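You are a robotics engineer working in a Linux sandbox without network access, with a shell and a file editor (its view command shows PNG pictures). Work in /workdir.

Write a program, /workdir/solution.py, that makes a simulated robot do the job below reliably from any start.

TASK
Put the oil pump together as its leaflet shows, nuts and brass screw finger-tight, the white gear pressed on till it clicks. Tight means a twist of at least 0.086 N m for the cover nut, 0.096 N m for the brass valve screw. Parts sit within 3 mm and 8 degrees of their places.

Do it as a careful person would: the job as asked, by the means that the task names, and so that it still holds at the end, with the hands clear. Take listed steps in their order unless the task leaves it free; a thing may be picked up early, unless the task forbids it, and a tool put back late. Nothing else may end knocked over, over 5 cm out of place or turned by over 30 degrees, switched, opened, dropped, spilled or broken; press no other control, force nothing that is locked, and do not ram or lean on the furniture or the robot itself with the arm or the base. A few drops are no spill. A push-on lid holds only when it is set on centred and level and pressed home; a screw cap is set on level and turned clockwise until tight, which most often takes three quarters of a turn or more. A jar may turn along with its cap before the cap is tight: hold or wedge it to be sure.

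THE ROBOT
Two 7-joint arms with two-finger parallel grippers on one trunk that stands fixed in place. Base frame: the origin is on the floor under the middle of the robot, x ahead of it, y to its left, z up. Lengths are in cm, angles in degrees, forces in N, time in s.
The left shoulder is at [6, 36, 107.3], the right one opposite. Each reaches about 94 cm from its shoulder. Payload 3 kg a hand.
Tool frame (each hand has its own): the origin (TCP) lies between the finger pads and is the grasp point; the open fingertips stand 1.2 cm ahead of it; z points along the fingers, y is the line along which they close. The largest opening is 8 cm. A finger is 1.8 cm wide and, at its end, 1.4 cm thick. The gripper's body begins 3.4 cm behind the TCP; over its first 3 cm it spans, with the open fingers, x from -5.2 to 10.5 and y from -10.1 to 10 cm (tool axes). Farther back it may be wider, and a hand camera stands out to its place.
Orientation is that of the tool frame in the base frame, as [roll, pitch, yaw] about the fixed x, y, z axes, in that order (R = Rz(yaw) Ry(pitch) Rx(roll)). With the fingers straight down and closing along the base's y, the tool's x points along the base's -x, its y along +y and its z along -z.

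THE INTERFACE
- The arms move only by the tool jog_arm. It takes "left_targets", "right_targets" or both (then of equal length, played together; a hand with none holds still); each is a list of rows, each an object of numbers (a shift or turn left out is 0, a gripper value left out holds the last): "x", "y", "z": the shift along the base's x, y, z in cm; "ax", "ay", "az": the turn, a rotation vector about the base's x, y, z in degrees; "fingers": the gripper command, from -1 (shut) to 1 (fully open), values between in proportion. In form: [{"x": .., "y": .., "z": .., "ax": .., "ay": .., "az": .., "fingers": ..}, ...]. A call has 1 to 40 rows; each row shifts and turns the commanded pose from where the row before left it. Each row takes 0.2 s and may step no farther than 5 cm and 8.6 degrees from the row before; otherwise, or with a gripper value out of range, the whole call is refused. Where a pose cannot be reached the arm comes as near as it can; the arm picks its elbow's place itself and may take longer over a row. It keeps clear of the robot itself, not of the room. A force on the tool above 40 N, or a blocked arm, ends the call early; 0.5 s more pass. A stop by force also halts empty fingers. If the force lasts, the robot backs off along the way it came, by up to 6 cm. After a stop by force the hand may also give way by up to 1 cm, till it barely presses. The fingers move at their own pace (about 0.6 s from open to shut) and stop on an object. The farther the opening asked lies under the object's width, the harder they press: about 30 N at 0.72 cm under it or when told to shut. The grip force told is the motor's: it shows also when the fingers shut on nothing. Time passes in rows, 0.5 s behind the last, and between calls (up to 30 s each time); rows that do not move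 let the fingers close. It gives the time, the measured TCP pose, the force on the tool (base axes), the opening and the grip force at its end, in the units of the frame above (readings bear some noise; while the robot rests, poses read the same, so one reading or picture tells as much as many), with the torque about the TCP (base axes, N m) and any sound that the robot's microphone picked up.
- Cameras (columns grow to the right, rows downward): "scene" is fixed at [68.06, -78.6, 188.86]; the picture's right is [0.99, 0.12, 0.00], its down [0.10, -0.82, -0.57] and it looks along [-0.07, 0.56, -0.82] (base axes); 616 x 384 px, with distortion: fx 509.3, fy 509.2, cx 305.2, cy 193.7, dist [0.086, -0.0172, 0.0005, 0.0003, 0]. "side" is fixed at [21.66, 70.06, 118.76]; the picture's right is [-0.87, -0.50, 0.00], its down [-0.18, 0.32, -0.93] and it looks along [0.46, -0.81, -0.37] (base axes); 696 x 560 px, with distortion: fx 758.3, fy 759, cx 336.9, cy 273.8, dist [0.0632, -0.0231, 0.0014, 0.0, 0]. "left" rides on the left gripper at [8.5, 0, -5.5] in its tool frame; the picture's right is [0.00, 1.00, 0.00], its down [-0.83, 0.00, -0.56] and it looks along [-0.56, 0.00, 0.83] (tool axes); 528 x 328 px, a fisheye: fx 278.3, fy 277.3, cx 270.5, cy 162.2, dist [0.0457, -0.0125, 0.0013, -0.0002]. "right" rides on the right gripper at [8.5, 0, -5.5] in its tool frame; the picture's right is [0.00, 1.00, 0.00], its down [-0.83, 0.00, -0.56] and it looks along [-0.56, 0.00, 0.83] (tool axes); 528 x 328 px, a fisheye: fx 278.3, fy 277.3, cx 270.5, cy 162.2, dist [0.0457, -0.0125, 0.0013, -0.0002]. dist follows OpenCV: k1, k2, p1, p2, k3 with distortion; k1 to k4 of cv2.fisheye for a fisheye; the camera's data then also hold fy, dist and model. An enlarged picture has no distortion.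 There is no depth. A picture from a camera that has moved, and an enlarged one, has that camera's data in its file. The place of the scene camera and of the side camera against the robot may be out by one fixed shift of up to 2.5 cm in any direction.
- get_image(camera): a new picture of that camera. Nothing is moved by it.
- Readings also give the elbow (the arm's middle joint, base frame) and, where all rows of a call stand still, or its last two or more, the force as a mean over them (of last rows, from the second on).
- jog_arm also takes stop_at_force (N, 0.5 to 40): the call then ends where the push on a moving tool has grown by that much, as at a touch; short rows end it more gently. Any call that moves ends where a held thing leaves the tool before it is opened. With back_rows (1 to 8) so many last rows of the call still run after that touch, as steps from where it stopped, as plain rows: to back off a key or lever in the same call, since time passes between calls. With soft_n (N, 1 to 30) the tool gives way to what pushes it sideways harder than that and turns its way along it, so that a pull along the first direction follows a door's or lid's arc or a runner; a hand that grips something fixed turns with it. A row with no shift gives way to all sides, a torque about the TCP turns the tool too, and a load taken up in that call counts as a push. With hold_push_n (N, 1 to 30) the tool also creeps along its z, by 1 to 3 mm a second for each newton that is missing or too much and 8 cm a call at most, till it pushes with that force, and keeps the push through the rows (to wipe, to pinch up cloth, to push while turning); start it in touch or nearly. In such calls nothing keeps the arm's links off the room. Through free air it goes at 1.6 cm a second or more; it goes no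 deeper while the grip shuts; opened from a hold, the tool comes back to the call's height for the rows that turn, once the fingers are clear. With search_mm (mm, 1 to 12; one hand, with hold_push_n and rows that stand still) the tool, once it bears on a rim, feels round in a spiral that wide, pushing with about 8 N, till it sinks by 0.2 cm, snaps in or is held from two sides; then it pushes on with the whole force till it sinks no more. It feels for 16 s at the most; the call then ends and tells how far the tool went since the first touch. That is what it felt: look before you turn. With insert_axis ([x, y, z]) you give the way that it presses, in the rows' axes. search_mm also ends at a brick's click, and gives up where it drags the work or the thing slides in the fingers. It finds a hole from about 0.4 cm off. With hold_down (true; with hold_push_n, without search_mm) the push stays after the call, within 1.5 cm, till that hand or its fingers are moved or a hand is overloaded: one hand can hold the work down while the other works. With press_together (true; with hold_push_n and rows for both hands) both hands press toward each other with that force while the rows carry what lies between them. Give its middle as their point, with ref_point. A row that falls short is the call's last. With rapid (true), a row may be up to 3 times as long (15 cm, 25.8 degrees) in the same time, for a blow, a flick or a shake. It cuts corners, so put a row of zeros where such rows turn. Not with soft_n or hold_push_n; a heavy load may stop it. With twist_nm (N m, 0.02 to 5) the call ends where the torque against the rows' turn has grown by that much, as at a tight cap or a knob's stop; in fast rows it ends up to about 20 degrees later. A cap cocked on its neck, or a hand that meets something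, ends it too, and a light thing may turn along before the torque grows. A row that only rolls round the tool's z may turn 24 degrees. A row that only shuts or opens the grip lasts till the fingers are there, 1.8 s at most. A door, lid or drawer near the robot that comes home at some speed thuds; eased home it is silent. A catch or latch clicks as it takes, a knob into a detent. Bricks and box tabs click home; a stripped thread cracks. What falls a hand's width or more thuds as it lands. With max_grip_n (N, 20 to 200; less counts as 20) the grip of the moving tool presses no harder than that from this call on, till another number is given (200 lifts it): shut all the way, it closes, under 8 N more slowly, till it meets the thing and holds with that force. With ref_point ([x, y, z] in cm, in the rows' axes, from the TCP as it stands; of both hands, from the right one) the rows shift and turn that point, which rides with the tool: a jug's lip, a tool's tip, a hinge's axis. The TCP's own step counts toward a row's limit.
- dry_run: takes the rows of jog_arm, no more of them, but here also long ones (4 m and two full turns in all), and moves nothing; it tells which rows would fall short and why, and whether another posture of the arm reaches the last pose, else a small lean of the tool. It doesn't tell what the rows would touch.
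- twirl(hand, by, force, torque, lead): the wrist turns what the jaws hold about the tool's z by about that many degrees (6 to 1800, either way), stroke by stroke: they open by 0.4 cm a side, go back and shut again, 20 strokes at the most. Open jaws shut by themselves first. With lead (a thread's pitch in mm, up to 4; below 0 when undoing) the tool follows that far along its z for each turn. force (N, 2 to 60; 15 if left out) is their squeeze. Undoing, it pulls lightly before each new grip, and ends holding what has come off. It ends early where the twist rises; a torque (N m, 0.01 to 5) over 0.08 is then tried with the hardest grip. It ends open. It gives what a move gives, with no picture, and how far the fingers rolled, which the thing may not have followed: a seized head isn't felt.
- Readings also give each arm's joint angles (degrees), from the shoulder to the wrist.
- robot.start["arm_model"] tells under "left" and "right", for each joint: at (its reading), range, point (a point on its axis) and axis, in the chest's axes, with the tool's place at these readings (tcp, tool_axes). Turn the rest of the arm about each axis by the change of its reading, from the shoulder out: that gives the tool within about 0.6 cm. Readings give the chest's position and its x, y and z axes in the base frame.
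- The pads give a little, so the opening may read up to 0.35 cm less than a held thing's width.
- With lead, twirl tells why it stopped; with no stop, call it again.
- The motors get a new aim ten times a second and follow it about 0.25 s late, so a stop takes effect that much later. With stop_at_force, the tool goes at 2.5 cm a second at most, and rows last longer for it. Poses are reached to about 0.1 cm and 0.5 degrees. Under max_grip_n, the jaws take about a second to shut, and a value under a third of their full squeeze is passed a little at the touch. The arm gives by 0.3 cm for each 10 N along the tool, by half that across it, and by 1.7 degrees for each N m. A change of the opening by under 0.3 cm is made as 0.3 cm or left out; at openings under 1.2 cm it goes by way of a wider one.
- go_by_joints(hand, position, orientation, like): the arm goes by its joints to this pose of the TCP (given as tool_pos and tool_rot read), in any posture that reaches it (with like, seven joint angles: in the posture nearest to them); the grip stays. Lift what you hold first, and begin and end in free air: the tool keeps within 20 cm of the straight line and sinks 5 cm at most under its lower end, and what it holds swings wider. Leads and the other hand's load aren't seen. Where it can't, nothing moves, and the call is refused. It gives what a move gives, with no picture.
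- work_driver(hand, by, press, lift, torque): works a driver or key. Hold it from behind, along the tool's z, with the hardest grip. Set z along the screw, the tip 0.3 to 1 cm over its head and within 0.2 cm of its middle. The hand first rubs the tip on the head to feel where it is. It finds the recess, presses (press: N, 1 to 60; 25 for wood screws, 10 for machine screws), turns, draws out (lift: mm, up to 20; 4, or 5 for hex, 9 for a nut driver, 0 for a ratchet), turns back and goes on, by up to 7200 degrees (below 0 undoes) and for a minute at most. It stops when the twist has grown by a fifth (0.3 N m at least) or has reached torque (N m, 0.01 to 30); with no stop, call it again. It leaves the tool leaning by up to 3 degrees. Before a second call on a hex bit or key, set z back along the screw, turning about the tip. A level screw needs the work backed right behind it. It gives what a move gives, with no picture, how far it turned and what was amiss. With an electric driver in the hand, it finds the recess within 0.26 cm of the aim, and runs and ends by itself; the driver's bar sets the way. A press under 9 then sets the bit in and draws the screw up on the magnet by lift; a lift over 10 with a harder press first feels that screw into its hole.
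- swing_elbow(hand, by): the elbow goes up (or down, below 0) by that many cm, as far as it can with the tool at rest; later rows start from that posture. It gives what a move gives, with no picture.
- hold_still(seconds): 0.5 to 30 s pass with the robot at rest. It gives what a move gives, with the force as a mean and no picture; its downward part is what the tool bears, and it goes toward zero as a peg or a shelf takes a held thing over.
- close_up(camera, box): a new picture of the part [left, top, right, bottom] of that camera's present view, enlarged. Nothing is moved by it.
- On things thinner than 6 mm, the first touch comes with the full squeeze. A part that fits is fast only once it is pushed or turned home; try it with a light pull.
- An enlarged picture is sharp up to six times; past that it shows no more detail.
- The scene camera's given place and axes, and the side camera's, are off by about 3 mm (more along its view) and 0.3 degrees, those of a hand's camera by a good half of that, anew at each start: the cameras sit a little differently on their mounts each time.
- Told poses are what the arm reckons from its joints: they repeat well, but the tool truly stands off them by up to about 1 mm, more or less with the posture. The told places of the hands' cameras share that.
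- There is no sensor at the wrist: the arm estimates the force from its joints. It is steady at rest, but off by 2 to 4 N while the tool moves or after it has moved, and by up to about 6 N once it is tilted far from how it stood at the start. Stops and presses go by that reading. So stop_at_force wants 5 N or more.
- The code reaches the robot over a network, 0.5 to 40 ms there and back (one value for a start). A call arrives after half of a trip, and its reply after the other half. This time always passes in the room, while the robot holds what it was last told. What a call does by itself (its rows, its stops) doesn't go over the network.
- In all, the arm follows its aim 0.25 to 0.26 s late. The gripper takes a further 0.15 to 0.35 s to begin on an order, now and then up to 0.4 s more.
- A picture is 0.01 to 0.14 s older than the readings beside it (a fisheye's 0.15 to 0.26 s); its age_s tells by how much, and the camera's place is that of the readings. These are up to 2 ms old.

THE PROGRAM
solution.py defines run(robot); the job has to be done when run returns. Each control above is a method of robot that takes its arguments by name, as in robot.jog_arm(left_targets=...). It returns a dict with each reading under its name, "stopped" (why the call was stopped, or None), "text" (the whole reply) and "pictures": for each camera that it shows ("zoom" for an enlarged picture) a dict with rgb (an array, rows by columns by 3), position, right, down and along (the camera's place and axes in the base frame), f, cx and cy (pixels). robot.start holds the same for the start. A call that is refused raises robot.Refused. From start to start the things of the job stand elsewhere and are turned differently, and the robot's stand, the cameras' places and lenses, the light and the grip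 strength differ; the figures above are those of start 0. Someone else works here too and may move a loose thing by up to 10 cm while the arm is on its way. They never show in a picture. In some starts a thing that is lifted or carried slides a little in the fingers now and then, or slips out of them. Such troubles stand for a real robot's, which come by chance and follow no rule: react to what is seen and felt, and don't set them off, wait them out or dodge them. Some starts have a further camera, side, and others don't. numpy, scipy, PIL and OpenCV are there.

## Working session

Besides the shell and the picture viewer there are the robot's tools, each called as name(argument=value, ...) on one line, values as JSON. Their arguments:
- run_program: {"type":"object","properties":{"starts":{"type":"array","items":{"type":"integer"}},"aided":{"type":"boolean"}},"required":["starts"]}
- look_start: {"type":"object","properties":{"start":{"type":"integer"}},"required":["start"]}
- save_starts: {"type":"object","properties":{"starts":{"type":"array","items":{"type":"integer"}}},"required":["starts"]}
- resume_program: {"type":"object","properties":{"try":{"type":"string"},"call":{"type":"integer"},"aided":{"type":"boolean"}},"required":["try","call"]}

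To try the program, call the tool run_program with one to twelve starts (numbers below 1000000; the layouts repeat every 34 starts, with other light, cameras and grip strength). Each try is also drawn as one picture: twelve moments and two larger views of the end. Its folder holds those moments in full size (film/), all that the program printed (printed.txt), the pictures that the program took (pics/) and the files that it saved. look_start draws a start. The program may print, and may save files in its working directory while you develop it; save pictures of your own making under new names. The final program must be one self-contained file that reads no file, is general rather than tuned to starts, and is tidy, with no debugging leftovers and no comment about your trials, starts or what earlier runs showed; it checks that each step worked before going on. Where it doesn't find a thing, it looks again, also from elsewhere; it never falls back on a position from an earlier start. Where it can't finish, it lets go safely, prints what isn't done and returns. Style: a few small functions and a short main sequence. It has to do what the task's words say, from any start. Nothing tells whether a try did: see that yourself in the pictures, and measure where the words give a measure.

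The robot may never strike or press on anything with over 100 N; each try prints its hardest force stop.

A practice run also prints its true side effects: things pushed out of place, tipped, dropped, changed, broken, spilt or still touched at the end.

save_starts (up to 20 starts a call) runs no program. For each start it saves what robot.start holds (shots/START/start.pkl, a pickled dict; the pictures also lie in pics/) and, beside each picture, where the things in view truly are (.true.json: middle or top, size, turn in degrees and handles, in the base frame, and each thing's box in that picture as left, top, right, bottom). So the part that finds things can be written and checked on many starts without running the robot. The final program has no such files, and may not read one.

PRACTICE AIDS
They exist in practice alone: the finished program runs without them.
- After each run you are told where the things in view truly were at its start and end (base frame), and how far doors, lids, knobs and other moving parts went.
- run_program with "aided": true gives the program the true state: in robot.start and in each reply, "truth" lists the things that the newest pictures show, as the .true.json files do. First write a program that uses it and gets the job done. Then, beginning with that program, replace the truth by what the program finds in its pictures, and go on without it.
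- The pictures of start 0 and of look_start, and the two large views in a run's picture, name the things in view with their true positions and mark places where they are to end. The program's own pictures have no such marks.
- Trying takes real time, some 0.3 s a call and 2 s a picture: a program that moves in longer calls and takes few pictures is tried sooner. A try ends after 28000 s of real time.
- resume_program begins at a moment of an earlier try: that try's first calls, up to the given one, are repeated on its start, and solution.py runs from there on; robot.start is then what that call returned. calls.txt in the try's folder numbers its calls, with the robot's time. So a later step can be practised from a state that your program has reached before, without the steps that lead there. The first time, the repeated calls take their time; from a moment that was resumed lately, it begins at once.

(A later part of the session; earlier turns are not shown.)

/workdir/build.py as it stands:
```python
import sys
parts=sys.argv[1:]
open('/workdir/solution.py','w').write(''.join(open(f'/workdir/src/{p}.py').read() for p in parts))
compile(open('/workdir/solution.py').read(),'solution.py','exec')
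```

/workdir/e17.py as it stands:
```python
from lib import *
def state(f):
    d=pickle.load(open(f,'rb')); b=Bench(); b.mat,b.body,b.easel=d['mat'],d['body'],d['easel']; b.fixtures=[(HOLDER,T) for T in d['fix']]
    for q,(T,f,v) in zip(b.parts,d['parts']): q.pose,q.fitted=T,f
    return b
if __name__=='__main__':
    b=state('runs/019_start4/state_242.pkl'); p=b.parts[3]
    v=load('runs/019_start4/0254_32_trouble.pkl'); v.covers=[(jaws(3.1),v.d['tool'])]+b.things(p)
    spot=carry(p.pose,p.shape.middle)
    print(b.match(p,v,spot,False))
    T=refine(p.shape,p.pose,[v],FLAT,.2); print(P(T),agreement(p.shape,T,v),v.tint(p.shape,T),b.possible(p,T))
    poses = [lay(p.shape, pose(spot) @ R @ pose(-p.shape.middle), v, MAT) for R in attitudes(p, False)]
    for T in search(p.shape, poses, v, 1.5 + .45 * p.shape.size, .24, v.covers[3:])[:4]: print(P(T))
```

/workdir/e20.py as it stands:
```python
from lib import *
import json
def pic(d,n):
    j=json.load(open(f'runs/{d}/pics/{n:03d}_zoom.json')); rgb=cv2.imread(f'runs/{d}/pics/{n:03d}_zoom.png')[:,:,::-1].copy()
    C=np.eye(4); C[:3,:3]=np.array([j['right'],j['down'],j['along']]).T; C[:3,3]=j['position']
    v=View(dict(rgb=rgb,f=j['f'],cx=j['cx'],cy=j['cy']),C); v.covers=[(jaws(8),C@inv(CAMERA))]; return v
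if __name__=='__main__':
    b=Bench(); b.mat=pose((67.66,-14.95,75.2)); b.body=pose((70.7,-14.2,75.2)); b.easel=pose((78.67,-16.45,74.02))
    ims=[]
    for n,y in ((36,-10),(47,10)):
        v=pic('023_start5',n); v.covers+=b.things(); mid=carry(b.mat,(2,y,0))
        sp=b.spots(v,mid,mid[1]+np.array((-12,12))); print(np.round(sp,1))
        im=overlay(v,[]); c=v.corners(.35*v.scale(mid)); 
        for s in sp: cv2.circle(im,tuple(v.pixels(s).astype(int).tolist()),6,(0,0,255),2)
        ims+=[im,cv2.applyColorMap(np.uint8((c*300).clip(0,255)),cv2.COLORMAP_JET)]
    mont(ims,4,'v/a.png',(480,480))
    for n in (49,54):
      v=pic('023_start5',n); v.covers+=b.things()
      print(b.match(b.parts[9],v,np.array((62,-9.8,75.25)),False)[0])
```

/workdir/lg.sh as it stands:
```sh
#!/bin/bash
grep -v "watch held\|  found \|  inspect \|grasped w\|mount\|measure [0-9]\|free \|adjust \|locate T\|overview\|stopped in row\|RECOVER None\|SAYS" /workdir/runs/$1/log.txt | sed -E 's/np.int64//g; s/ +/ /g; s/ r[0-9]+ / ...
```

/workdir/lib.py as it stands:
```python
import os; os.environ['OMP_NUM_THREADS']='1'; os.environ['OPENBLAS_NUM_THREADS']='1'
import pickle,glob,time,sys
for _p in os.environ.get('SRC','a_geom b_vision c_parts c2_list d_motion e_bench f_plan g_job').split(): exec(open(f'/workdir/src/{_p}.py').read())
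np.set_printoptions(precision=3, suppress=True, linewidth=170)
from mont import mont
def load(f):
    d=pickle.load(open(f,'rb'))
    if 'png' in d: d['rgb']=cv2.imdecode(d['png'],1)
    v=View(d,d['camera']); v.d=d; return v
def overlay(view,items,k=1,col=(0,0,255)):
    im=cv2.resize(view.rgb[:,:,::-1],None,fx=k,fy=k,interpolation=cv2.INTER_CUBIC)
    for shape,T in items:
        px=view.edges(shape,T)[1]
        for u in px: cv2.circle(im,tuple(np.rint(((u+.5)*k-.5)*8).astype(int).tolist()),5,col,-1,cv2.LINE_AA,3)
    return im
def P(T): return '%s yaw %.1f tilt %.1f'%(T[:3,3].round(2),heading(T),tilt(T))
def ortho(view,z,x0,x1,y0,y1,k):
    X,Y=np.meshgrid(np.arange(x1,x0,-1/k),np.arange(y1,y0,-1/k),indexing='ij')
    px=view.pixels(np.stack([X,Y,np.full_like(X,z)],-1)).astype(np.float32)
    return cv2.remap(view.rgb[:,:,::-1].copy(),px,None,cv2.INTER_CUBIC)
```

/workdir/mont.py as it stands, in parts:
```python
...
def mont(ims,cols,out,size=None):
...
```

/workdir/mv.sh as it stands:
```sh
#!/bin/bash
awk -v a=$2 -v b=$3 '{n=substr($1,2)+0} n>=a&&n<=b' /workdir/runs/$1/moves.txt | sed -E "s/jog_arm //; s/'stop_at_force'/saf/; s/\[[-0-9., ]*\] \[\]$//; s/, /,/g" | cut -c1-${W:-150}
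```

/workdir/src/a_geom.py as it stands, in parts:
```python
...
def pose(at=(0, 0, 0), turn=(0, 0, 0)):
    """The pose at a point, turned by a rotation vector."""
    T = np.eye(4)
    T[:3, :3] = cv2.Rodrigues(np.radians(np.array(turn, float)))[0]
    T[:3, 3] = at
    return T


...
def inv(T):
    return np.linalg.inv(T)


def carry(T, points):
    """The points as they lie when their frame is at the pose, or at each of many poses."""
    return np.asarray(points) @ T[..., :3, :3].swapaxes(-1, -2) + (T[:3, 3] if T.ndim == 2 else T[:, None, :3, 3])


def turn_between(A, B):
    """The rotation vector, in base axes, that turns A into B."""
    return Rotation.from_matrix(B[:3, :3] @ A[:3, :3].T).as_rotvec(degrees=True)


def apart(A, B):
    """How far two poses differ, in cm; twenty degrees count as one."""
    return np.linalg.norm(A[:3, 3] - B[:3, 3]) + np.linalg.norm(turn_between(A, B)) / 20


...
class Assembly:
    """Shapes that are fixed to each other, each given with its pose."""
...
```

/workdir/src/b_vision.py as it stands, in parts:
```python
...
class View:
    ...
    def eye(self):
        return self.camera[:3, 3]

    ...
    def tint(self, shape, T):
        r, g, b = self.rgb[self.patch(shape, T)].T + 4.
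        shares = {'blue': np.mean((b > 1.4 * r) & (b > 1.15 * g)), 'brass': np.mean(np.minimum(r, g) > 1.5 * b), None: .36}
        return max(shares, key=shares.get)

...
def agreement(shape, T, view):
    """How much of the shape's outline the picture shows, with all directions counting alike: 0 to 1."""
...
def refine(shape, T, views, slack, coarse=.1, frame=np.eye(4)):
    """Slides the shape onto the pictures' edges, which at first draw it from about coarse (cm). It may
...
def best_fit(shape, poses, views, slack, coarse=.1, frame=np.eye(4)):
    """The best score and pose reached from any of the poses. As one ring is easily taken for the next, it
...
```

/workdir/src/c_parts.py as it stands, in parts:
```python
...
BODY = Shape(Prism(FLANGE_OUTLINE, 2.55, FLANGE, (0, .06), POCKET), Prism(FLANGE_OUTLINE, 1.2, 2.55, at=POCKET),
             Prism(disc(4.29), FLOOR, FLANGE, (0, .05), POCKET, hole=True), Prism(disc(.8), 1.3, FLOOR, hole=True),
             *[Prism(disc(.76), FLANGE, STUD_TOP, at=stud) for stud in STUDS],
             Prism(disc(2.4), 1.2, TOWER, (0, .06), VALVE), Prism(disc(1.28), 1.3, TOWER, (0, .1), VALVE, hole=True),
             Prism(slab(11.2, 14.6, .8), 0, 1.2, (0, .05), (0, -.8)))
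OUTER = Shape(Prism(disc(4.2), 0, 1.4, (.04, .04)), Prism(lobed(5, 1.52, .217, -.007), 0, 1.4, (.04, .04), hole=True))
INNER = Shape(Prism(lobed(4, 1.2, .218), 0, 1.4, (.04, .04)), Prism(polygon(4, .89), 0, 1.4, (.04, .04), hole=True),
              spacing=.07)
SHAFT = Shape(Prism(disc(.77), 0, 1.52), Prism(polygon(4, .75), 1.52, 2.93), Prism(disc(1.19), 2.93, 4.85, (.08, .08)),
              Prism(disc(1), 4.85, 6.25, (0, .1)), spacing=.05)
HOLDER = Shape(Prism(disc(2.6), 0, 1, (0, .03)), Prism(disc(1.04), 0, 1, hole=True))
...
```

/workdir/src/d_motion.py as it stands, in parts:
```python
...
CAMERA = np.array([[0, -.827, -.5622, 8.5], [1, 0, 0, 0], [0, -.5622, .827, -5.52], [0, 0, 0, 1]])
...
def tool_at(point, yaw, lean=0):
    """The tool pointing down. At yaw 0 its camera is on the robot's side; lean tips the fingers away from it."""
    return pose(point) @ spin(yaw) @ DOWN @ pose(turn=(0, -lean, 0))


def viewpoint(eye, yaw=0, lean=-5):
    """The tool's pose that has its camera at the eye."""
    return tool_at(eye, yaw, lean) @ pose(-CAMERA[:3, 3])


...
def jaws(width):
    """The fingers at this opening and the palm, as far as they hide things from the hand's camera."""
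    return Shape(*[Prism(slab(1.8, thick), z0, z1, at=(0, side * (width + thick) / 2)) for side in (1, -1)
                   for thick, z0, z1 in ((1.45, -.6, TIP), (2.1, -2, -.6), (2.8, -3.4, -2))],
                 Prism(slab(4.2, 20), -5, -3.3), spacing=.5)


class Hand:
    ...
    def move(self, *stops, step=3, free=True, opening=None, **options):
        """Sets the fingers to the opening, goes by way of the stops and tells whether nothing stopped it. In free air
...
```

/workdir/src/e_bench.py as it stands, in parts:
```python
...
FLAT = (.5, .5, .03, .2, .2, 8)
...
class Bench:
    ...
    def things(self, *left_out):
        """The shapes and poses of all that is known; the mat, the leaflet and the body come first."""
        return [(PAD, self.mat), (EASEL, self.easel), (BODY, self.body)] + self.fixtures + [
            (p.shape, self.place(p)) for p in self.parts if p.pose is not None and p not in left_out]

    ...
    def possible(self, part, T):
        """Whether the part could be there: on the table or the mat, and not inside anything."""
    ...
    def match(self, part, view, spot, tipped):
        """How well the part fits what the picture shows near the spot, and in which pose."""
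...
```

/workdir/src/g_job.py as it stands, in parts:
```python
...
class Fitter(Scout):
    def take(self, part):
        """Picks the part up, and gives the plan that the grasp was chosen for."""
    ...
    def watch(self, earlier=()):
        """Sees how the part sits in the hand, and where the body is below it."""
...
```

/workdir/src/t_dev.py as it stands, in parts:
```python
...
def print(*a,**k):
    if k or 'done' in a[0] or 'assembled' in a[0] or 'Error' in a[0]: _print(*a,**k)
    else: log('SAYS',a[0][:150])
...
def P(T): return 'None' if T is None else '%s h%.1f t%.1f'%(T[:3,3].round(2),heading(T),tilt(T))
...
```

View /workdir/v/a.png

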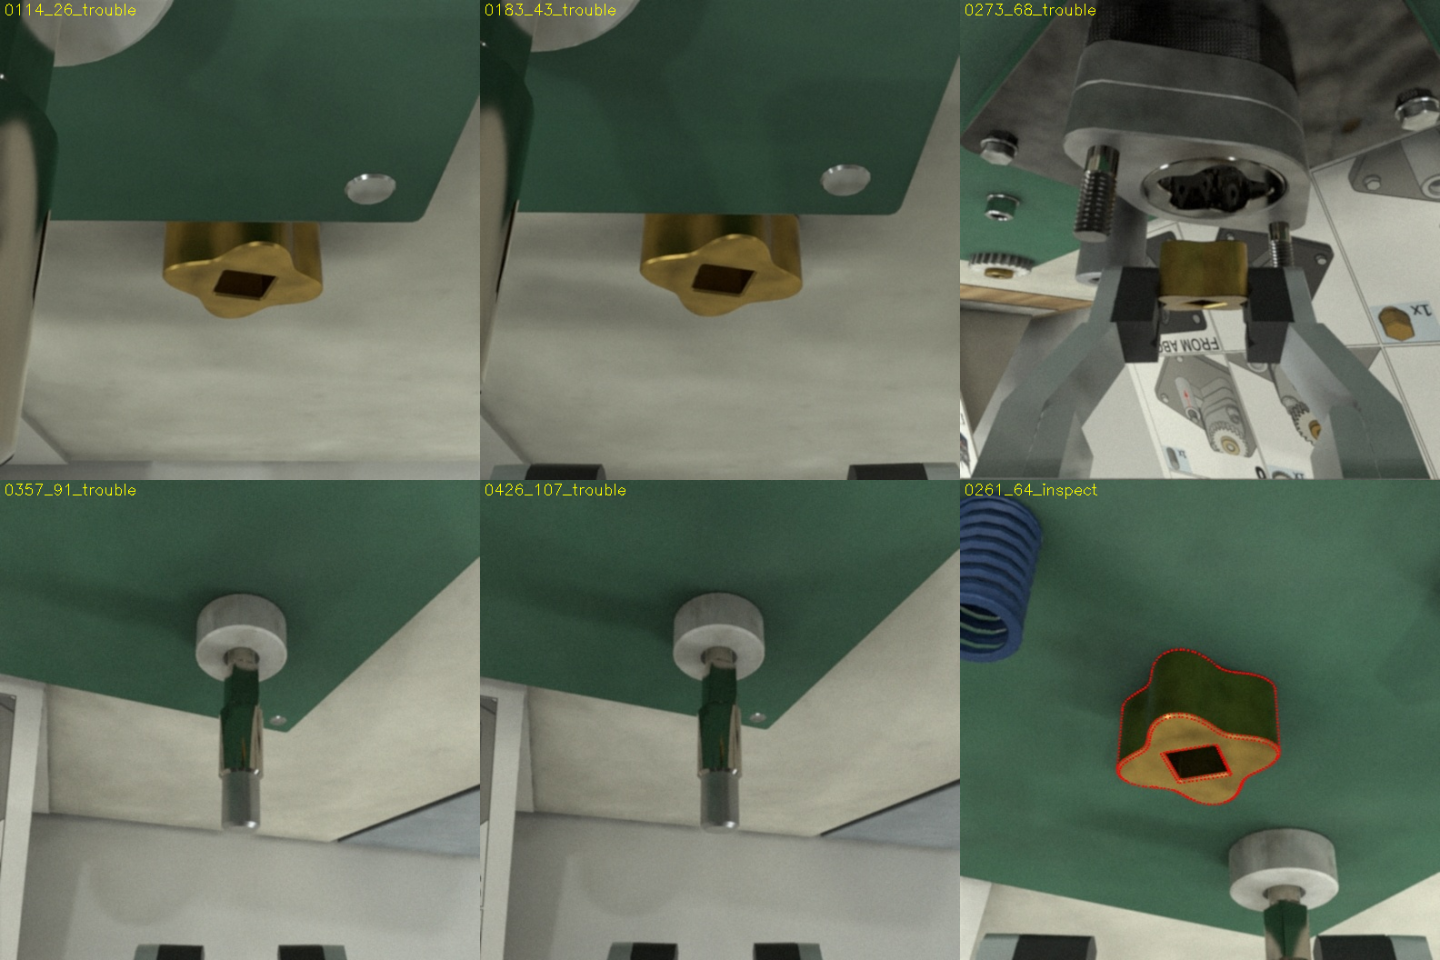

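```bash
cd /workdir && W=210 ./mv.sh 025_start0 287 294; W=210 ./mv.sh 025_start7 275 279; grep -A3 "step 6 drive gear tries 1" runs/025_start7/log.txt >/dev/null; ./lg.sh 025_start7 | grep "plan\|step 2"; grep -B8 "TROUBLE in watch" runs/025_start18/log.txt | cut -c1-200;  awk '{n=substr($1,2)+0} n>=353&&n<=600' runs/025_start18/moves.txt | grep "jog_arm r" | sed -E "s/F \[.*w [0-9.]+//; s/jog_arm //" | cut -c1-150 | awk 'NR%2==1' | head -32
```

```text
#287 t454.0 r 3 {} [63.32,-32.14,79.7] [-179.7,-0.3,-176.1] F [-1.3,0.6,0.7] T [-0.11,-0.28,0.11] w 5.74 
#288 t456.5 r 10 {saf: 8} [63.19,-32.13,76.54] [179.7,0.1,-176.1] F [-0.2,1.7,0.6] T [-0.23,-0.16,0.09] w 5.74 
#290 t458.3 r 4 {} [63.24,-32.15,76.76] [179.7,0.1,-176.1] F [0.0,0.5,-1.3] T [-0.15,-0.11,0.18] w 5.74 
#291 t459.7 r 1 {'max_grip_n': 200} [63.24,-32.12,76.76] [-179.9,0.1,-176.0] F [0.6,0.6,-2.1] T [-0.13,-0.08,0.16] w 4.86 
#292 t461.1 r 5 {} [63.29,-32.16,79.27] [-179.8,0.2,-176.0] F [-1.2,1.0,-1.7] T [-0.08,-0.3,0.03] w 3.85 [-6.3,31.6,9.5,121.0,-10.9,28.0,7.4] ['stopped in row 5 (right hand): the held thing left the tool; the c
#293 t462.1 hold_still r 0 {'seconds': 0.5} [63.28,-32.15,79.27] [-179.9,0.2,-176.0] F [-1.2,1.0,-1.8] T [-0.07,-0.29,0.04] w 0.0 
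#294 t464.5 r 7 {} [63.26,-32.19,82.23] [-179.8,0.2,-176.0] F [-0.5,0.7,-0.8] T [-0.06,-0.12,0.02] w 0.79 
#275 t473.7 r 10 {saf: 8} [78.98,-40.66,76.71] [179.9,0.0,-177.0] F [-1.8,-1.1,-1.3] T [0.01,-0.15,0.01] w 5.72 
#277 t475.6 r 1 {'max_grip_n': 200} [78.97,-40.65,76.7] [179.9,-0.1,-177.0] F [-1.5,-1.2,-1.3] T [0.02,-0.12,0.01] w 4.75 
#278 t477.0 r 5 {} [78.95,-40.67,79.15] [179.9,-0.1,-177.0] F [-0.6,-0.5,-0.1] T [-0.01,0.04,-0.07] w 3.73 [-13.1,54.4,12.5,78.3,-13.3,48.9,0.1] ['stopped in row 5 (right hand): the held thing left the tool; th
#279 t478.0 hold_still r 0 {'seconds': 0.5} [78.95,-40.67,79.13] [179.9,-0.1,-177.0] F [-0.6,-0.4,-0.2] T [-0.02,0.05,-0.08] w 0.0 
#76 t81 plan 7.8 right direct w4.2 [75.26 8.08 77.12] y1 l15 > [ 80.59 -14.31 79.72] y54 l15 margin 7
#95 t123 plan 57.6 left STAGE t85 w2.8 [88.62 17.15 76.13] y-137 l23 > [71.61 1.03 77.56] y-135 l15 margin 7
#109 t159 plan 25.7 right direct w2.8 [70.9 0.2 76.85] y45 l35 > [ 80.48 -14.09 79.65] y147 l50 margin 7
#113 t175 plan 13.5 left STAGE t5 w2.3 [70.79 0.04 77.1 ] y-136 l50 > [70.88 0.69 77.31] y0 l35 margin 7
#117 t194 plan 18.7 right STAGE t180 w2.8 [71.05 0.53 77.11] y44 l43 > [ 71.58 -41.02 76.61] y-90 l45 margin 7
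#121 t214 plan 19.4 right STAGE t170 w2.8 [71.36 0.61 77.01] y44 l35 > [ 71.48 -40.75 76.61] y-90 l45 margin 7
#134 t241 plan 3.5 right direct w2.3 [ 71.65 -40.13 77. ] y-1 l0 > [ 80.77 -14.28 79.61] y45 l0 margin 7
#155 t272 ==== step 2 shaft tries 0
#155 t272 plan 12.9 right direct w1.0 [81.3 11.25 81.61] y20 l40 > [ 80.08 -14.52 82.8 ] y20 l40 margin 7
#158 t277 plan 12.7 right direct w1.0 [81.41 11.12 81.64] y30 l40 > [ 80.05 -14.14 82.8 ] y-10 l40 margin 7
#161 t280 plan 13.0 right direct w1.0 [81.42 10.92 81.65] y38 l40 > [ 80.08 -14.01 82.8 ] y-20 l40 margin 7
#164 t284 plan 12.9 right direct w1.0 [81.35 11.14 81.61] y20 l40 > [ 80.08 -14.52 82.8 ] y20 l40 margin 7
#184 t317 plan 4.2 right direct w2.4 [ 72.37 -30.87 77.32] y88 l0 > [ 80.78 -14.3 81.37] y-0 l0 margin 7
#204 t351 plan 16.9 right direct w1.6 [ 84.48 -25.6 76.79] y-24 l5 > [ 77.39 -14.19 81.71] y20 l5 margin 7
#238 t406 plan 8.3 right direct w1.3 [ 71.27 -50.55 75.61] y-17 l10 > [ 84.19 -14.36 81.72] y19 l10 margin 7
#270 t463 plan 3.3 right direct w5.0 [ 78.97 -40.61 76.63] y3 l0 > [ 80.79 -14.2 82.7 ] y-1 l0 margin 7
#333 t521 plan 3.5 right direct w5.0 [ 78.91 -40.47 76.65] y-7 l0 > [ 80.79 -14.26 82.68] y-1 l0 margin 7
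#361 t579 plan 3.5 left STAGE t0 w1.2 [81.73 21.5 76.21] y0 l5 > [71.46 0.97 77.4 ] y0 l5 margin 7
#373 t614 plan 3.8 right direct w1.2 [71.58 0.89 77.35] y-0 l0 > [ 80.7 -19.24 78.76] y49 l0 margin 7
#414 t682 plan 7.8 right direct w1.2 [79.97 1.22 77.5 ] y10 l20 > [ 80.49 -19.56 80.68] y49 l20 margin 7
#435 t714 plan 4.9 right direct w1.9 [74.84 -2.81 77.37] y-13 l0 > [ 80.72 -19.24 82.59] y79 l0 margin 7
#257 t431 r620    plan 10.3 right direct w2.3 [77.21  6.52 77.16] y30 l20 > [ 80.47 -14.55  79.77] y45 l20 margin 7
#261 t447 r624     adjust [ 77.57 -15.02  75.19] h-0.1 t0.1 [ 88.31 -15.11  73.97] h0.9 t0.1
#261 t447 r624    inspect inner rotor [77.7   6.7  75.28] h45.5 t0.2 [ 0.152 -0.017  0.081] False 0.66
#261 t447 r625    plan 9.2 right direct w2.3 [77.21  6.69 77.25] y0 l25 > [ 80.4  -13.93  79.79] y-45 l25 margin 7
#264 t451 r626     adjust [ 77.57 -15.02  75.19] h-0.1 t0.1 [ 88.44 -15.02  73.98] h0.8 t0.1
#264 t451 r626    inspect inner rotor [77.81  6.71 75.22] h45.4 t0.3 [ 0.1    0.008 -0.058] True 0.66
#269 t458 r629    grasped w 2.18 two-view [-0.07   0.     0.042] 0.58
#271 t461 r632    watch held [-0.002 -0.007 -0.001] [0.2 0.8 0.1] 0.62 body [ 80.67 -14.29  75.24] h0.0 t0.0 [-0.072 -0.02   0.019] 0.62
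#273 t464 r634     TROUBLE in watch the pump body is not where it was
#353 t590.9 r 7 {} [80.39, -14.5, 83.63] [180.0, 26.2, -135.0]  [-2.7, 51.6, 21.3, 88.1, -3.0, 21.0, -34.7] []
#356 t596.2 r 15 {} [81.35, 11.24, 85.61] [179.9, 39.4, -157.3]  [37.2, 70.2, -9.0, 53.5, -1.7, 18.0, 15.8] []
#360 t609.2 r 23 {} [49.19, -5.98, 108.77] [179.7, 8.1, -179.9]  [49.3, -8.0, -12.8, 126.9, -7.8, 54.5, 40.6] []
#363 t615.6 r 18 {} [74.44, -15.17, 93.99] [-179.6, -4.9, 179.5]  [29.7, 41.6, -17.9, 77.5, 13.8, 67.8, 10.2] []
#367 t618.5 r 6 {} [79.52, -21.06, 94.0] [179.8, -5.1, -179.9]  [21.5, 50.4, -17.3, 62.0, 14.8, 74.6, 5.0] []
#377 t622.9 r 13 {} [79.39, -41.06, 93.89] [179.9, -5.1, -179.9]  [9.8, 47.2, -20.9, 68.8, 15.6, 71.9, -11.2] []
#394 t629.5 r 23 {} [73.3, -1.19, 93.89] [179.9, -5.1, -179.9]  [35.0, 51.8, -14.3, 59.1, 14.0, 75.0, 21.3] []
#422 t684.3 r 21 {} [70.8, -49.02, 82.43] [-179.9, -0.1, 150.3]  [15.2, 43.3, -29.6, 99.8, 28.8, 44.8, 1.1] []
#425 t696.4 r 33 {} [81.37, 11.11, 85.56] [179.3, 40.0, -159.1]  [44.8, 72.3, -22.0, 53.3, 20.3, 18.3, 6.7] []
#429 t708.9 r 23 {} [49.24, -6.08, 108.75] [179.9, 8.3, -179.7]  [82.1, -11.0, -44.2, 126.6, -15.3, 55.5, 45.7] []
#432 t715.1 r 18 {} [74.51, -15.22, 93.99] [-179.8, -5.1, -179.9]  [43.4, 47.5, -39.0, 76.0, 30.2, 72.0, 1.7] []
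#436 t718.7 r 10 {} [69.46, -30.09, 94.01] [-179.9, -5.0, 179.7]  [43.5, 34.3, -44.7, 100.3, 26.9, 62.1, -11.1] []
#443 t723.1 r 13 {} [69.48, -50.15, 93.91] [180.0, -5.1, -179.7]  [26.2, 37.6, -46.4, 96.8, 28.1, 63.5, -29.5] []
#456 t729.6 r 23 {} [69.44, -10.0, 93.87] [180.0, -5.1, -179.7]  [52.8, 41.7, -40.4, 86.7, 29.7, 67.4, 5.4] []
#479 t783.5 r 21 {} [70.98, -48.98, 82.52] [179.9, 0.0, 135.2]  [134.3, -47.4, -140.7, 98.7, -38.6, 48.2, 56.0] []
#483 t791.5 r 16 {} [67.8, -16.88, 83.79] [179.8, 0.2, -164.8]  [152.0, -51.0, -128.2, 101.9, -49.6, 52.9, 30.8] []
#487 t800.6 r 1 {} [71.18, -48.99, 81.93] [-180.0, 0.0, 135.0]  [133.5, -49.2, -139.5, 97.7, -40.8, 48.8, 57.3] []
#490 t809.9 r 7 {} [79.9, 2.31, 88.12] [173.0, 33.4, -169.3]  [163.5, -91.5, -95.9, 73.1, -111.4, 56.5, 51.6] []
#493 t816.9 r 1 {} [49.05, -6.08, 108.65] [-179.6, 8.1, -179.9]  [134.4, -68.3, -69.6, 121.0, -69.0, 94.0, 79.9] []
#497 t822.3 r 1 {} [74.38, -15.32, 93.92] [-179.9, -5.1, 179.8]  [152.3, -78.4, -93.3, 73.3, -74.3, 93.9, 45.6] []
#503 t826.1 r 1 {} [81.56, -28.3, 93.95] [180.0, -5.1, 179.8]  [154.3, -79.9, -95.0, 52.5, -76.7, 96.9, 26.9] []
#517 t830.7 r 1 {} [80.9, -48.31, 93.93] [180.0, -5.1, -179.7]  [139.3, -78.9, -96.6, 53.0, -76.1, 96.5, 11.6] []
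#520 t837.6 r 7 {} [76.24, -10.39, 94.96] [179.9, -4.8, 179.8] : joint 1 at its end (1 is at the shoulder); short by 0.5 cm and 0.0 degrees)']
#523 t843.4 r 1 {} [49.27, -6.08, 108.7] [179.9, 7.9, 179.9]  [134.6, -69.2, -69.5, 120.7, -69.5, 94.4, 80.0] []
#527 t848.6 r 1 {} [74.35, -15.4, 94.01] [-179.8, -4.7, -179.8]  [151.9, -79.1, -92.2, 73.8, -75.7, 94.4, 45.6] []
#535 t851.9 r 1 {} [74.42, -25.22, 93.91] [179.9, -5.3, 179.8]  [140.2, -79.1, -91.2, 80.1, -75.5, 94.7, 40.6] []
#554 t856.7 r 1 {} [74.44, -45.26, 93.96] [-179.9, -5.0, -180.0]  [123.4, -79.1, -90.9, 81.0, -77.1, 95.4, 24.5] []
#557 t863.3 r 7 {} [74.47, -7.78, 94.96] [-180.0, -4.6, 180.0] : joint 1 at its end (1 is at the shoulder); short by 0.5 cm and 0.0 degrees)']
#560 t869.0 r 1 {} [49.1, -5.95, 108.79] [179.9, 7.7, 179.7]  [134.8, -69.1, -69.4, 120.6, -69.2, 94.5, 80.3] []
#564 t874.2 r 1 {} [74.21, -15.28, 93.86] [179.9, -4.5, -179.7]  [151.4, -78.8, -92.7, 74.7, -75.2, 93.5, 45.7] []
#573 t877.4 r 1 {} [79.47, -21.21, 93.99] [179.9, -5.2, 179.9]  [156.2, -79.1, -95.0, 58.3, -75.2, 95.7, 34.5] []
#592 t882.2 r 1 {} [79.51, -41.25, 93.96] [179.9, -5.2, 179.9]  [137.7, -78.8, -94.3, 63.9, -76.1, 95.9, 21.5] []
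```

```bash
cd /workdir && grep -n " t=\?80[0-9]\|^ *49[0-9]" runs/025_start18/calls.txt | cut -c1-120 | head -12; cat > src/t7.py <<'E'


def run(robot):
    h = Hand(robot, 'right')
    def show(tag, r=None):
        r = r or h.reply
        print(tag, r['t'], r['right_tool_pos'], r['right_tool_rot'], r['right_joint angles'], r['right_elbow'], [l for l in r['text'].split('\n') if 'elbow' in l and 'left_' not in l and 'right_elbow' not in l or 'stop' in l])
    show('start')
    for by in (15, 15, 40):
        h.take(robot.swing_elbow(hand='right', by=by)); show('swing')
    for k in range(3):
        for goal in (viewpoint((40, -6, 113), 0, 8), tool_at((76, -20, 92), -30), tool_at((81, 11, 88), 20, 40), h.home):
            h.move(goal); show(' at')
            if k:
                h.take(robot.swing_elbow(hand='right', by=20)); show('   swing')
E
python3 build.py a_geom b_vision c_parts c2_list d_motion t7
cat > e26.py <<'E'
from e20 import *
from e17 import state
def tolerant(f,b,part,w):
    v=load(f); v.covers=[(jaws(w),v.d['tool'])]+b.things(part); return v
D='runs/025_start18/'
for st,k,found,tr in ((109,1,'0077',"0114"),(354,2,'0335','0357'),(354,2,'0335','0426')):
    b=state(D+f'state_{st}.pkl'); part=b.parts[k]; shape=part.shape
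    v=tolerant(glob.glob(D+tr+'*trouble.pkl')[0],b,part,3)
    first=min((tolerant(f,b,part,8) for f in glob.glob(D+found+'*found.pkl')),key=lambda w:apart(w.d['poses'][0],part.pose))
    print(P(part.pose),agreement(shape,part.pose,v),b.match(part,v,carry(part.pose,shape.middle),False)[0])
    for vs in ([v],[first,v]):
        s,T=best_fit(shape,[part.pose],vs,FLAT,.2); print('  ',len(vs),P(T),agreement(shape,T,v),b.possible(part,T),v.tint(shape,T), shape is SHAFT and best_fit(HOLDER,[T],[v],FLAT)[0])
b=state(D+'state_185.pkl'); b.body=pose((80.67,-14.29,75.24)); b.parts[1].pose=None
v=load(glob.glob(D+'0273*trouble.pkl')[0]); w=load(glob.glob(D+'0271*watch.pkl')[0])
held=inv(w.d['tool'])@w.d['poses'][0]
for x in (v,w): x.covers=[(jaws(2.18),x.d['tool']),(INNER,x.d['tool']@held)]+b.things()[:2]
pump=Assembly([(BODY,np.eye(4)),(OUTER,b.parts[0].pose)])
print(agreement(pump,b.body,v),agreement(pump,b.body,w))
T=refine(pump,b.body,[v,w],(.5,.5,.15,.2,.2,3),.2); print(P(T),agreement(pump,T,v),agreement(pump,T,w))
mont([overlay(v,[(pump,b.body)]),overlay(v,[(pump,T)]),overlay(w,[(pump,b.body)])],3,'v/a.png',(560,560))
E
python3 e26.py
```

```text
490:490 809.9 s jog_arm
491:491 814.7 s jog_arm
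492:492 814.7 s close_up
493:493 816.9 s jog_arm
494:494 821.2 s jog_arm
495:495 821.2 s close_up
496:496 821.3 s close_up
497:497 822.3 s jog_arm
498:498 824.9 s jog_arm
499:499 824.9 s close_up
[89.11 13.28 73.99] yaw 75.3 tilt 0.0 0.42013452572944926 0.14793299072840244
   1 [89.12 13.31 73.99] yaw 75.3 tilt 0.1 0.7094562812699549 True brass False
   2 [89.09 13.3  74.  ] yaw 75.2 tilt 0.1 0.6723769655794148 True brass False
[81.95 11.51 75.22] yaw 2.9 tilt 0.4 0.3494047023010321 0.48256031404701727
   1 [82.06 11.53 75.23] yaw 2.0 tilt 0.4 0.45169255088672194 True None 0.5526001862439688
   2 [81.95 11.5  75.25] yaw 2.4 tilt 0.4 0.41971730256592615 True None 0.5501604703205352
[81.95 11.51 75.22] yaw 2.9 tilt 0.4 0.39682877067667105 0.4840689895499304
   1 [82.04 11.53 75.24] yaw 2.4 tilt 0.4 0.47171107566912285 True None 0.5087331836312664
   2 [81.94 11.51 75.25] yaw 2.5 tilt 0.4 0.45448114294975045 True None 0.49973576663433944
0.28860059550814837 0.6085321178844432
[ 80.67 -14.26  75.27] yaw -0.1 tilt 0.1 0.3424529935808764 0.57847680078145
```

View /workdir/v/a.png

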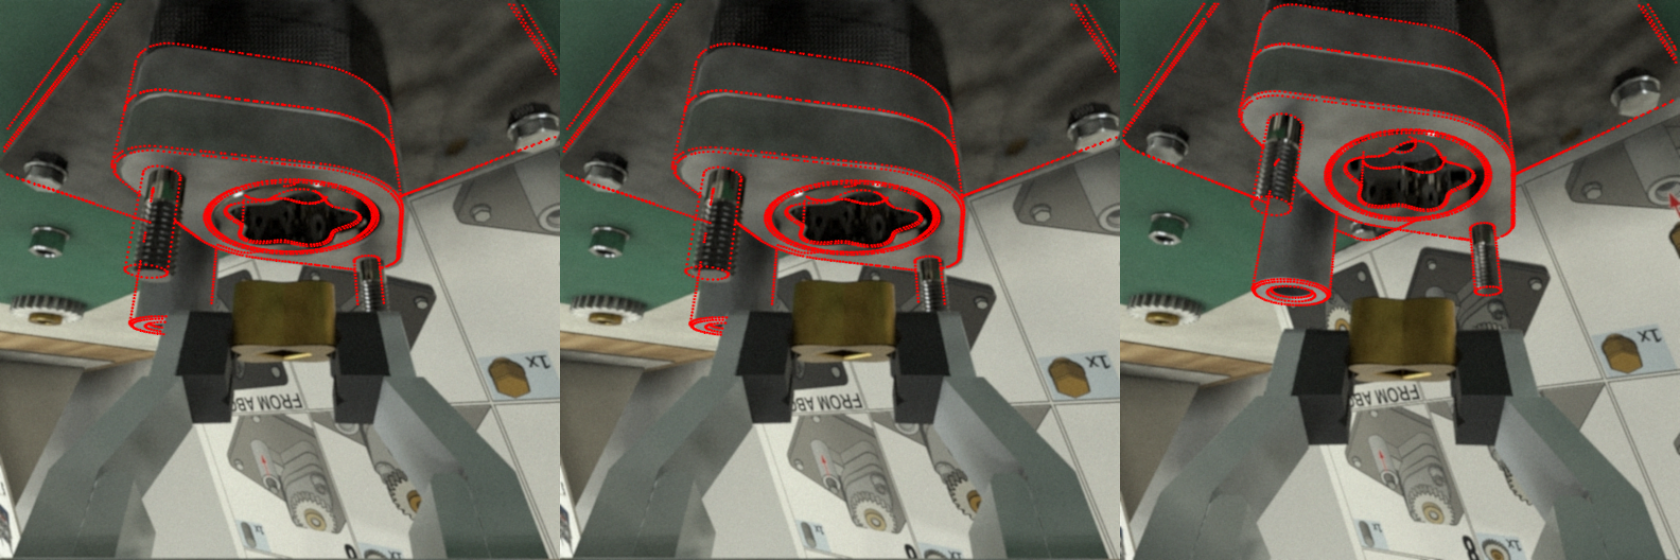

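```bash
cd /workdir && W=200 ./mv.sh 025_start18 269 274; cat > e27.py <<'E'
from e20 import *
import collections
for D in ('025_start18','025_start7','025_start0'):
    js={}
    for f in glob.glob(f'runs/{D}/pics/*_zoom.json'):
        j=json.load(open(f)); js[(round(j['f'],2),round(j['cx'],2),round(j['cy'],2),)+(int(f.split('/')[-1].split('_')[0]),)]=j
    out=[]
    for f in sorted(glob.glob(f'runs/{D}/*.pkl')):
        if 'state' in f or 'found' in f: continue
        d=pickle.load(open(f,'rb')); n=int(f.split('/')[-1][:4])
        c=[(abs(k[3]-n),k) for k in js if k[:3]==(round(d['f'],2),round(d['cx'],2),round(d['cy'],2)) and 0<=k[3]-n<6]
        if not c: continue
        j=js[min(c)[1]]; C=np.eye(4); C[:3,:3]=np.array([j['right'],j['down'],j['along']]).T; C[:3,3]=j['position']
        M=inv(d['tool'])@C; out.append((n,*(M[:3,3]-CAMERA[:3,3]),*turn_between(CAMERA,M),j.get('age_s',0)))
    out=np.array(out); print(D,len(out),np.median(out,0),out.std(0)); print(out[np.abs(out[:,1:4]-np.median(out[:,1:4],0)).max(1)>.035][:10]); print(out[(out[:,0]>270)&(out[:,0]<274)])
E
python3 e27.py
```

```text
#269 t458.0 r 5 {} [77.27,6.71,79.65] [-179.8,25.1,-179.7] F [-1.0,-0.1,-1.9] T [-0.04,-0.26,-0.05] w 2.18 
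#270 t461.2 r 13 {} [80.43,-13.98,84.56] [179.9,25.3,134.6] F [0.4,-0.7,-3.4] T [-0.12,-0.08,-0.12] w 2.18 
#272 t463.5 r 7 {saf: 8} [80.36,-13.98,82.89] [179.9,26.2,134.9] F [0.8,0.2,-3.8] T [-0.16,-0.17,-0.02] w 2.18 
#274 t464.9 hold_still r 0 {'seconds': 0.5} [80.35,-13.99,82.85] [179.9,26.2,134.9] F [0.7,0.0,-3.7] T [-0.13,-0.18,-0.03] w 2.18 
025_start18 5 [21.    -0.051 -0.026 -0.031 -0.033  0.07   0.027  0.199] [12.554  0.009  0.01   0.015  0.034  0.028  0.023  0.01 ]
[]
[]
025_start7 5 [21.     0.018 -0.094 -0.045  0.002  0.036 -0.031  0.188] [12.753  0.013  0.012  0.015  0.034  0.023  0.025  0.007]
[]
[]
025_start0 5 [21.    -0.039  0.056 -0.023  0.082 -0.015  0.139  0.231] [71.327  0.151  0.028  0.207  0.17   1.36   0.212  0.009]
[[199.     -0.412   0.113  -0.538   0.47    3.378   0.626   0.253]]
[]
```

resume_program(try="025_start18", call=491)

```text
start 18: the program ran to its end; ended at 873 s after 25 calls; force stops 0; side effects: none; picture: runs/026_start18/film.png
truly, at the start (base frame, cm): outer rotor middle [80.5, 20.1, 74.7], turned -94.0 degrees; inner rotor middle [89.1, 13.3, 74.7], turned -14.0 degrees; pump shaft middle [82.0, 11.5, 78.3], turned -90.0 degrees; pump cover middle [70.9, -49.0, 75.5], turned 55.0 degrees; relief plunger middle [75.7, 20.1, 74.9], turned -93.0 degrees; blue relief spring middle [75.7, 2.5, 76.1], turned 45.0 degrees; cover nut middle [79.2, -29.1, 75.7], turned 80.0 degrees; cover nut middle [65.9, -7.2, 74.5], turned -60.0 degrees; white drive gear middle [84.3, -43.2, 75.9], turned -37.0 degrees; brass valve screw middle [72.5, 9.3, 76.1], turned 133.0 degrees
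truly, at the end (base frame, cm): outer rotor middle [80.7, -14.0, 78.5], turned -18.0 degrees; inner rotor middle [80.7, -14.2, 78.5], turned 0.0 degrees; pump shaft middle [82.0, 11.5, 78.3], turned -90.0 degrees; pump cover middle [70.9, -49.0, 75.5], turned 55.0 degrees; relief plunger middle [75.7, 20.1, 74.9], turned -93.0 degrees; blue relief spring middle [75.7, 2.5, 76.1], turned 45.0 degrees; cover nut middle [79.2, -29.1, 75.7], turned 80.0 degrees; cover nut middle [65.9, -7.2, 74.5], turned -60.0 degrees; white drive gear middle [84.3, -43.2, 75.9], turned -37.0 degrees; brass valve screw middle [72.5, 9.3, 76.1], turned 133.0 degrees; bucket tappet middle [53.7, -72.5, 75.1], turned -90.0 degrees; bucket tappet middle [59.5, -72.5, 75.1], turned -90.0 degrees
9, 108.67] [179.8, 8.0, -180.0] [70.0, -9.1, -32.8, 126.6, -11.7, 55.1, 43.5] [10.8, -35.8, 139.6] []
 at 824.4 [75.98, -19.95, 92.0] [-179.9, 0.0, 150.3] [38.1, 44.3, -33.4, 83.0, 26.1, 60.6, 29.0] [30.1, -22.91, 125.1] []
 at 827.8 [80.98, 11.0, 88.04] [179.9, 39.8, -160.3] [46.9, 68.3, -24.0, 57.6, 19.8, 19.1, 8.7] [30.4, -14.79, 112.0] []
 at 833.5 [42.07, -44.94, 105.11] [-180.0, 0.2, 179.9] [27.8, -38.7, -39.0, 150.4, -26.0, 63.8, 7.7] [-4.62, -47.51, 135.99] []
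 at 837.2 [49.29, -6.02, 108.74] [-179.9, 7.9, -179.8] [49.3, -7.7, -12.9, 126.5, -7.9, 55.0, 40.4] [9.8, -34.38, 139.69] []
   swing 838.0 [49.29, -6.04, 108.75] [-179.9, 7.9, -179.8] [49.3, -7.7, -12.9, 126.5, -7.9, 55.0, 40.4] [9.8, -34.38, 139.69] []
 at 841.4 [76.06, -19.97, 91.94] [-180.0, -0.2, 150.0] [28.9, 41.2, -20.8, 83.3, 16.0, 58.6, 34.3] [30.68, -25.7, 126.01] []
   swing 842.5 [76.04, -19.98, 91.93] [180.0, -0.1, 150.1] [20.1, 39.6, -9.3, 83.7, 7.0, 57.4, 39.0] [31.22, -28.2, 126.5] []
 at 845.8 [80.91, 10.99, 87.99] [179.6, 40.1, -160.3] [37.0, 65.3, -8.3, 58.9, -8.8, 17.3, 23.8] [32.39, -17.61, 113.09] []
   swing 846.6 [80.92, 10.99, 88.02] [179.6, 40.1, -160.3] [37.0, 65.3, -8.3, 58.9, -8.8, 17.3, 23.8] [32.39, -17.61, 113.09] []
 at 852.4 [42.04, -44.92, 105.05] [-179.8, -0.1, -179.8] [-0.7, -30.8, -12.5, 151.5, -7.7, 58.9, -7.7] [-3.31, -37.7, 138.61] []
   swing 853.2 [42.06, -44.9, 105.05] [-179.7, -0.1, -179.8] [-0.7, -30.7, -12.5, 151.5, -7.7, 58.9, -7.7] [-3.31, -37.7, 138.61] []
 at 857.0 [49.23, -5.98, 108.68] [179.9, 8.2, -180.0] [15.5, -8.2, 19.9, 127.0, -2.2, 54.1, 36.6] [8.31, -32.42, 139.7] []
   swing 857.8 [49.23, -6.0, 108.68] [179.9, 8.2, -180.0] [15.5, -8.3, 19.9, 127.0, -2.2, 54.0, 36.5] [8.28, -32.49, 139.68] []
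 at 861.1 [75.94, -20.04, 91.99] [179.7, -0.1, 150.0] [7.0, 39.0, 7.4, 84.3, -5.2, 56.9, 45.6] [31.9, -31.71, 126.71] []
   swing 862.0 [75.94, -20.04, 92.01] [179.7, -0.1, 150.0] [7.0, 39.0, 7.4, 84.3, -5.2, 56.8, 45.6] [31.9, -31.71, 126.71] []
 at 865.3 [80.98, 11.09, 88.06] [179.9, 40.2, -160.4] [30.7, 65.5, 1.6, 57.3, -26.6, 19.4, 33.4] [33.52, -19.4, 112.89] []
   swing 866.1 [80.97, 11.06, 88.04] [179.9, 40.2, -160.4] [30.7, 65.5, 1.6, 57.3, -26.6, 19.5, 33.4] [33.52, -19.4, 112.89] []
 at 871.8 [42.1, -45.09, 105.1] [-180.0, -0.2, 180.0] [-18.0, -29.9, 3.7, 151.2, 2.1, 58.8, -15.8] [-2.01, -32.81, 138.8] []
   swing 872.7 [42.11, -45.07, 105.09] [-180.0, -0.2, 180.0] [-17.9, -29.9, 3.7, 151.2, 2.1, 58.8, -15.8] [-2.01, -32.81, 138.8] []
```

```bash
cd /workdir && head -6 runs/026_start18/printed.txt | cut -c1-220; grep -i "elbow" runs/026_start18/calls.txt | head -3; cat runs/025_start18/pics/273_zoom.json | head -c 600; ls runs/025_start18/pics | tail -5
```

```text
start 815.7 [49.05, -6.09, 108.64] [-179.6, 8.1, -179.9] [134.4, -68.3, -69.6, 121.0, -69.0, 94.0, 79.9] [31.29, -50.79, 121.62] []
swing 817.4 [49.06, -6.07, 108.67] [-179.7, 8.1, -180.0] [114.9, -28.1, -71.0, 124.9, -36.6, 64.0, 61.3] [18.31, -44.11, 136.38] []
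swing 818.6 [49.08, -6.05, 108.62] [-179.7, 8.1, -180.0] [95.2, -14.2, -56.0, 126.4, -20.5, 57.2, 49.9] [13.09, -38.71, 139.13] []
swing 819.9 [49.08, -6.09, 108.64] [-179.7, 8.1, -180.0] [70.0, -9.3, -32.6, 126.8, -12.4, 55.3, 44.0] [10.8, -35.9, 139.6] []
 at 821.1 [49.23, -5.99, 108.67] [179.8, 8.0, -180.0] [70.0, -9.1, -32.8, 126.6, -11.7, 55.1, 43.5] [10.8, -35.8, 139.6] []
 at 824.4 [75.98, -19.95, 92.0] [-179.9, 0.0, 150.3] [38.1, 44.3, -33.4, 83.0, 26.1, 60.6, 29.0] [30.1, -22.91, 125.1] []
494 817.4 s swing_elbow
495 818.6 s swing_elbow
496 819.9 s swing_elbow
629_zoom.png
630_zoom.json
630_zoom.png
631_zoom.json
631_zoom.pngcat: runs/025_start18/pics/273_zoom.json: No such file or directory
```

```bash
cd /workdir && cat > e27.py <<'E'
from e20 import *
import collections
for D in sys.argv[1:]:
    js=collections.defaultdict(list)
    for f in glob.glob(f'runs/{D}/pics/*_zoom.json'):
        j=json.load(open(f)); j['file']=f; js[(round(j['f'],1),round(j['cx'],1),round(j['cy'],1))].append(j)
    out=[]
    for f in sorted(glob.glob(f'runs/{D}/*.pkl')):
        if 'state' in f or 'found' in f: continue
        d=pickle.load(open(f,'rb')); n=int(f.split('/')[-1][:4])
        c=js[(round(d['f'],1),round(d['cx'],1),round(d['cy'],1))]; rgb=cv2.imdecode(d['png'],1)
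        c=[j for j in c if np.linalg.norm(j['position']-d['camera'][:3,3])<1 and (lambda im: im.shape==rgb.shape and np.abs(im[:,:,::-1].astype(int)-rgb).mean()<.3)(cv2.imread(j['file'][:-4]+'png'))]
        if not c: continue
        j=c[0]; C=np.eye(4); C[:3,:3]=np.array([j['right'],j['down'],j['along']]).T; C[:3,3]=j['position']
        M=inv(d['tool'])@C; out.append((n,*(M[:3,3]-CAMERA[:3,3]),*turn_between(CAMERA,M),j.get('age_s',0)))
    out=np.array(out); print(D,len(out),np.median(out,0),out.std(0)); print(out[(out[:,0]>268)&(out[:,0]<274)]);print(out[(out[:,0]>340)&(out[:,0]<353)])
E
python3 e27.py 025_start18 025_start32; cat runs/025_start18/pics/631_zoom.json
```

```text
025_start18 88 [300.     -0.053  -0.038  -0.022   0.006   0.052  -0.      0.194] [163.249   0.018   0.027   0.022   0.036   0.033   0.032   0.021]
[[269.     -0.073  -0.072   0.005  -0.058   0.058  -0.046   0.201]
 [271.     -0.065   0.004   0.017   0.016  -0.029  -0.02    0.174]
 [273.     -0.097   0.035   0.014   0.015  -0.022  -0.054   0.189]]
[[343.     -0.076  -0.007  -0.008   0.025   0.068  -0.02    0.203]
 [345.     -0.031  -0.065  -0.009  -0.055   0.053   0.022   0.197]
 [347.     -0.029  -0.071  -0.008  -0.026   0.068  -0.013   0.192]
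 [349.     -0.04   -0.087  -0.044  -0.023   0.016  -0.031   0.19 ]]
025_start32 80 [202.5    -0.001  -0.037  -0.004   0.022  -0.007   0.079   0.217] [97.97   0.028  0.024  0.019  0.036  0.028  0.032  0.023]
[[271.      0.001  -0.063  -0.026   0.031  -0.03    0.108   0.184]]
[[341.     -0.021  -0.012   0.008  -0.015   0.036   0.022   0.24 ]
 [346.     -0.049   0.002   0.043   0.005  -0.06    0.059   0.235]
 [348.      0.013  -0.034  -0.004   0.037   0.018   0.073   0.22 ]
 [350.      0.007  -0.034   0.014   0.058  -0.027   0.089   0.234]
 [352.     -0.004  -0.058   0.002  -0.008   0.023   0.148   0.228]]
{"position": [71.61, -41.26, 100.27], "right": [0.0021, 1.0, 0.0016], "down": [0.8746, -0.0026, 0.4848], "along": [0.4848, 0.0004, -0.8746], "f": 1341.9, "cx": 106.2, "cy": -370.3, "age_s": 0.176}
```

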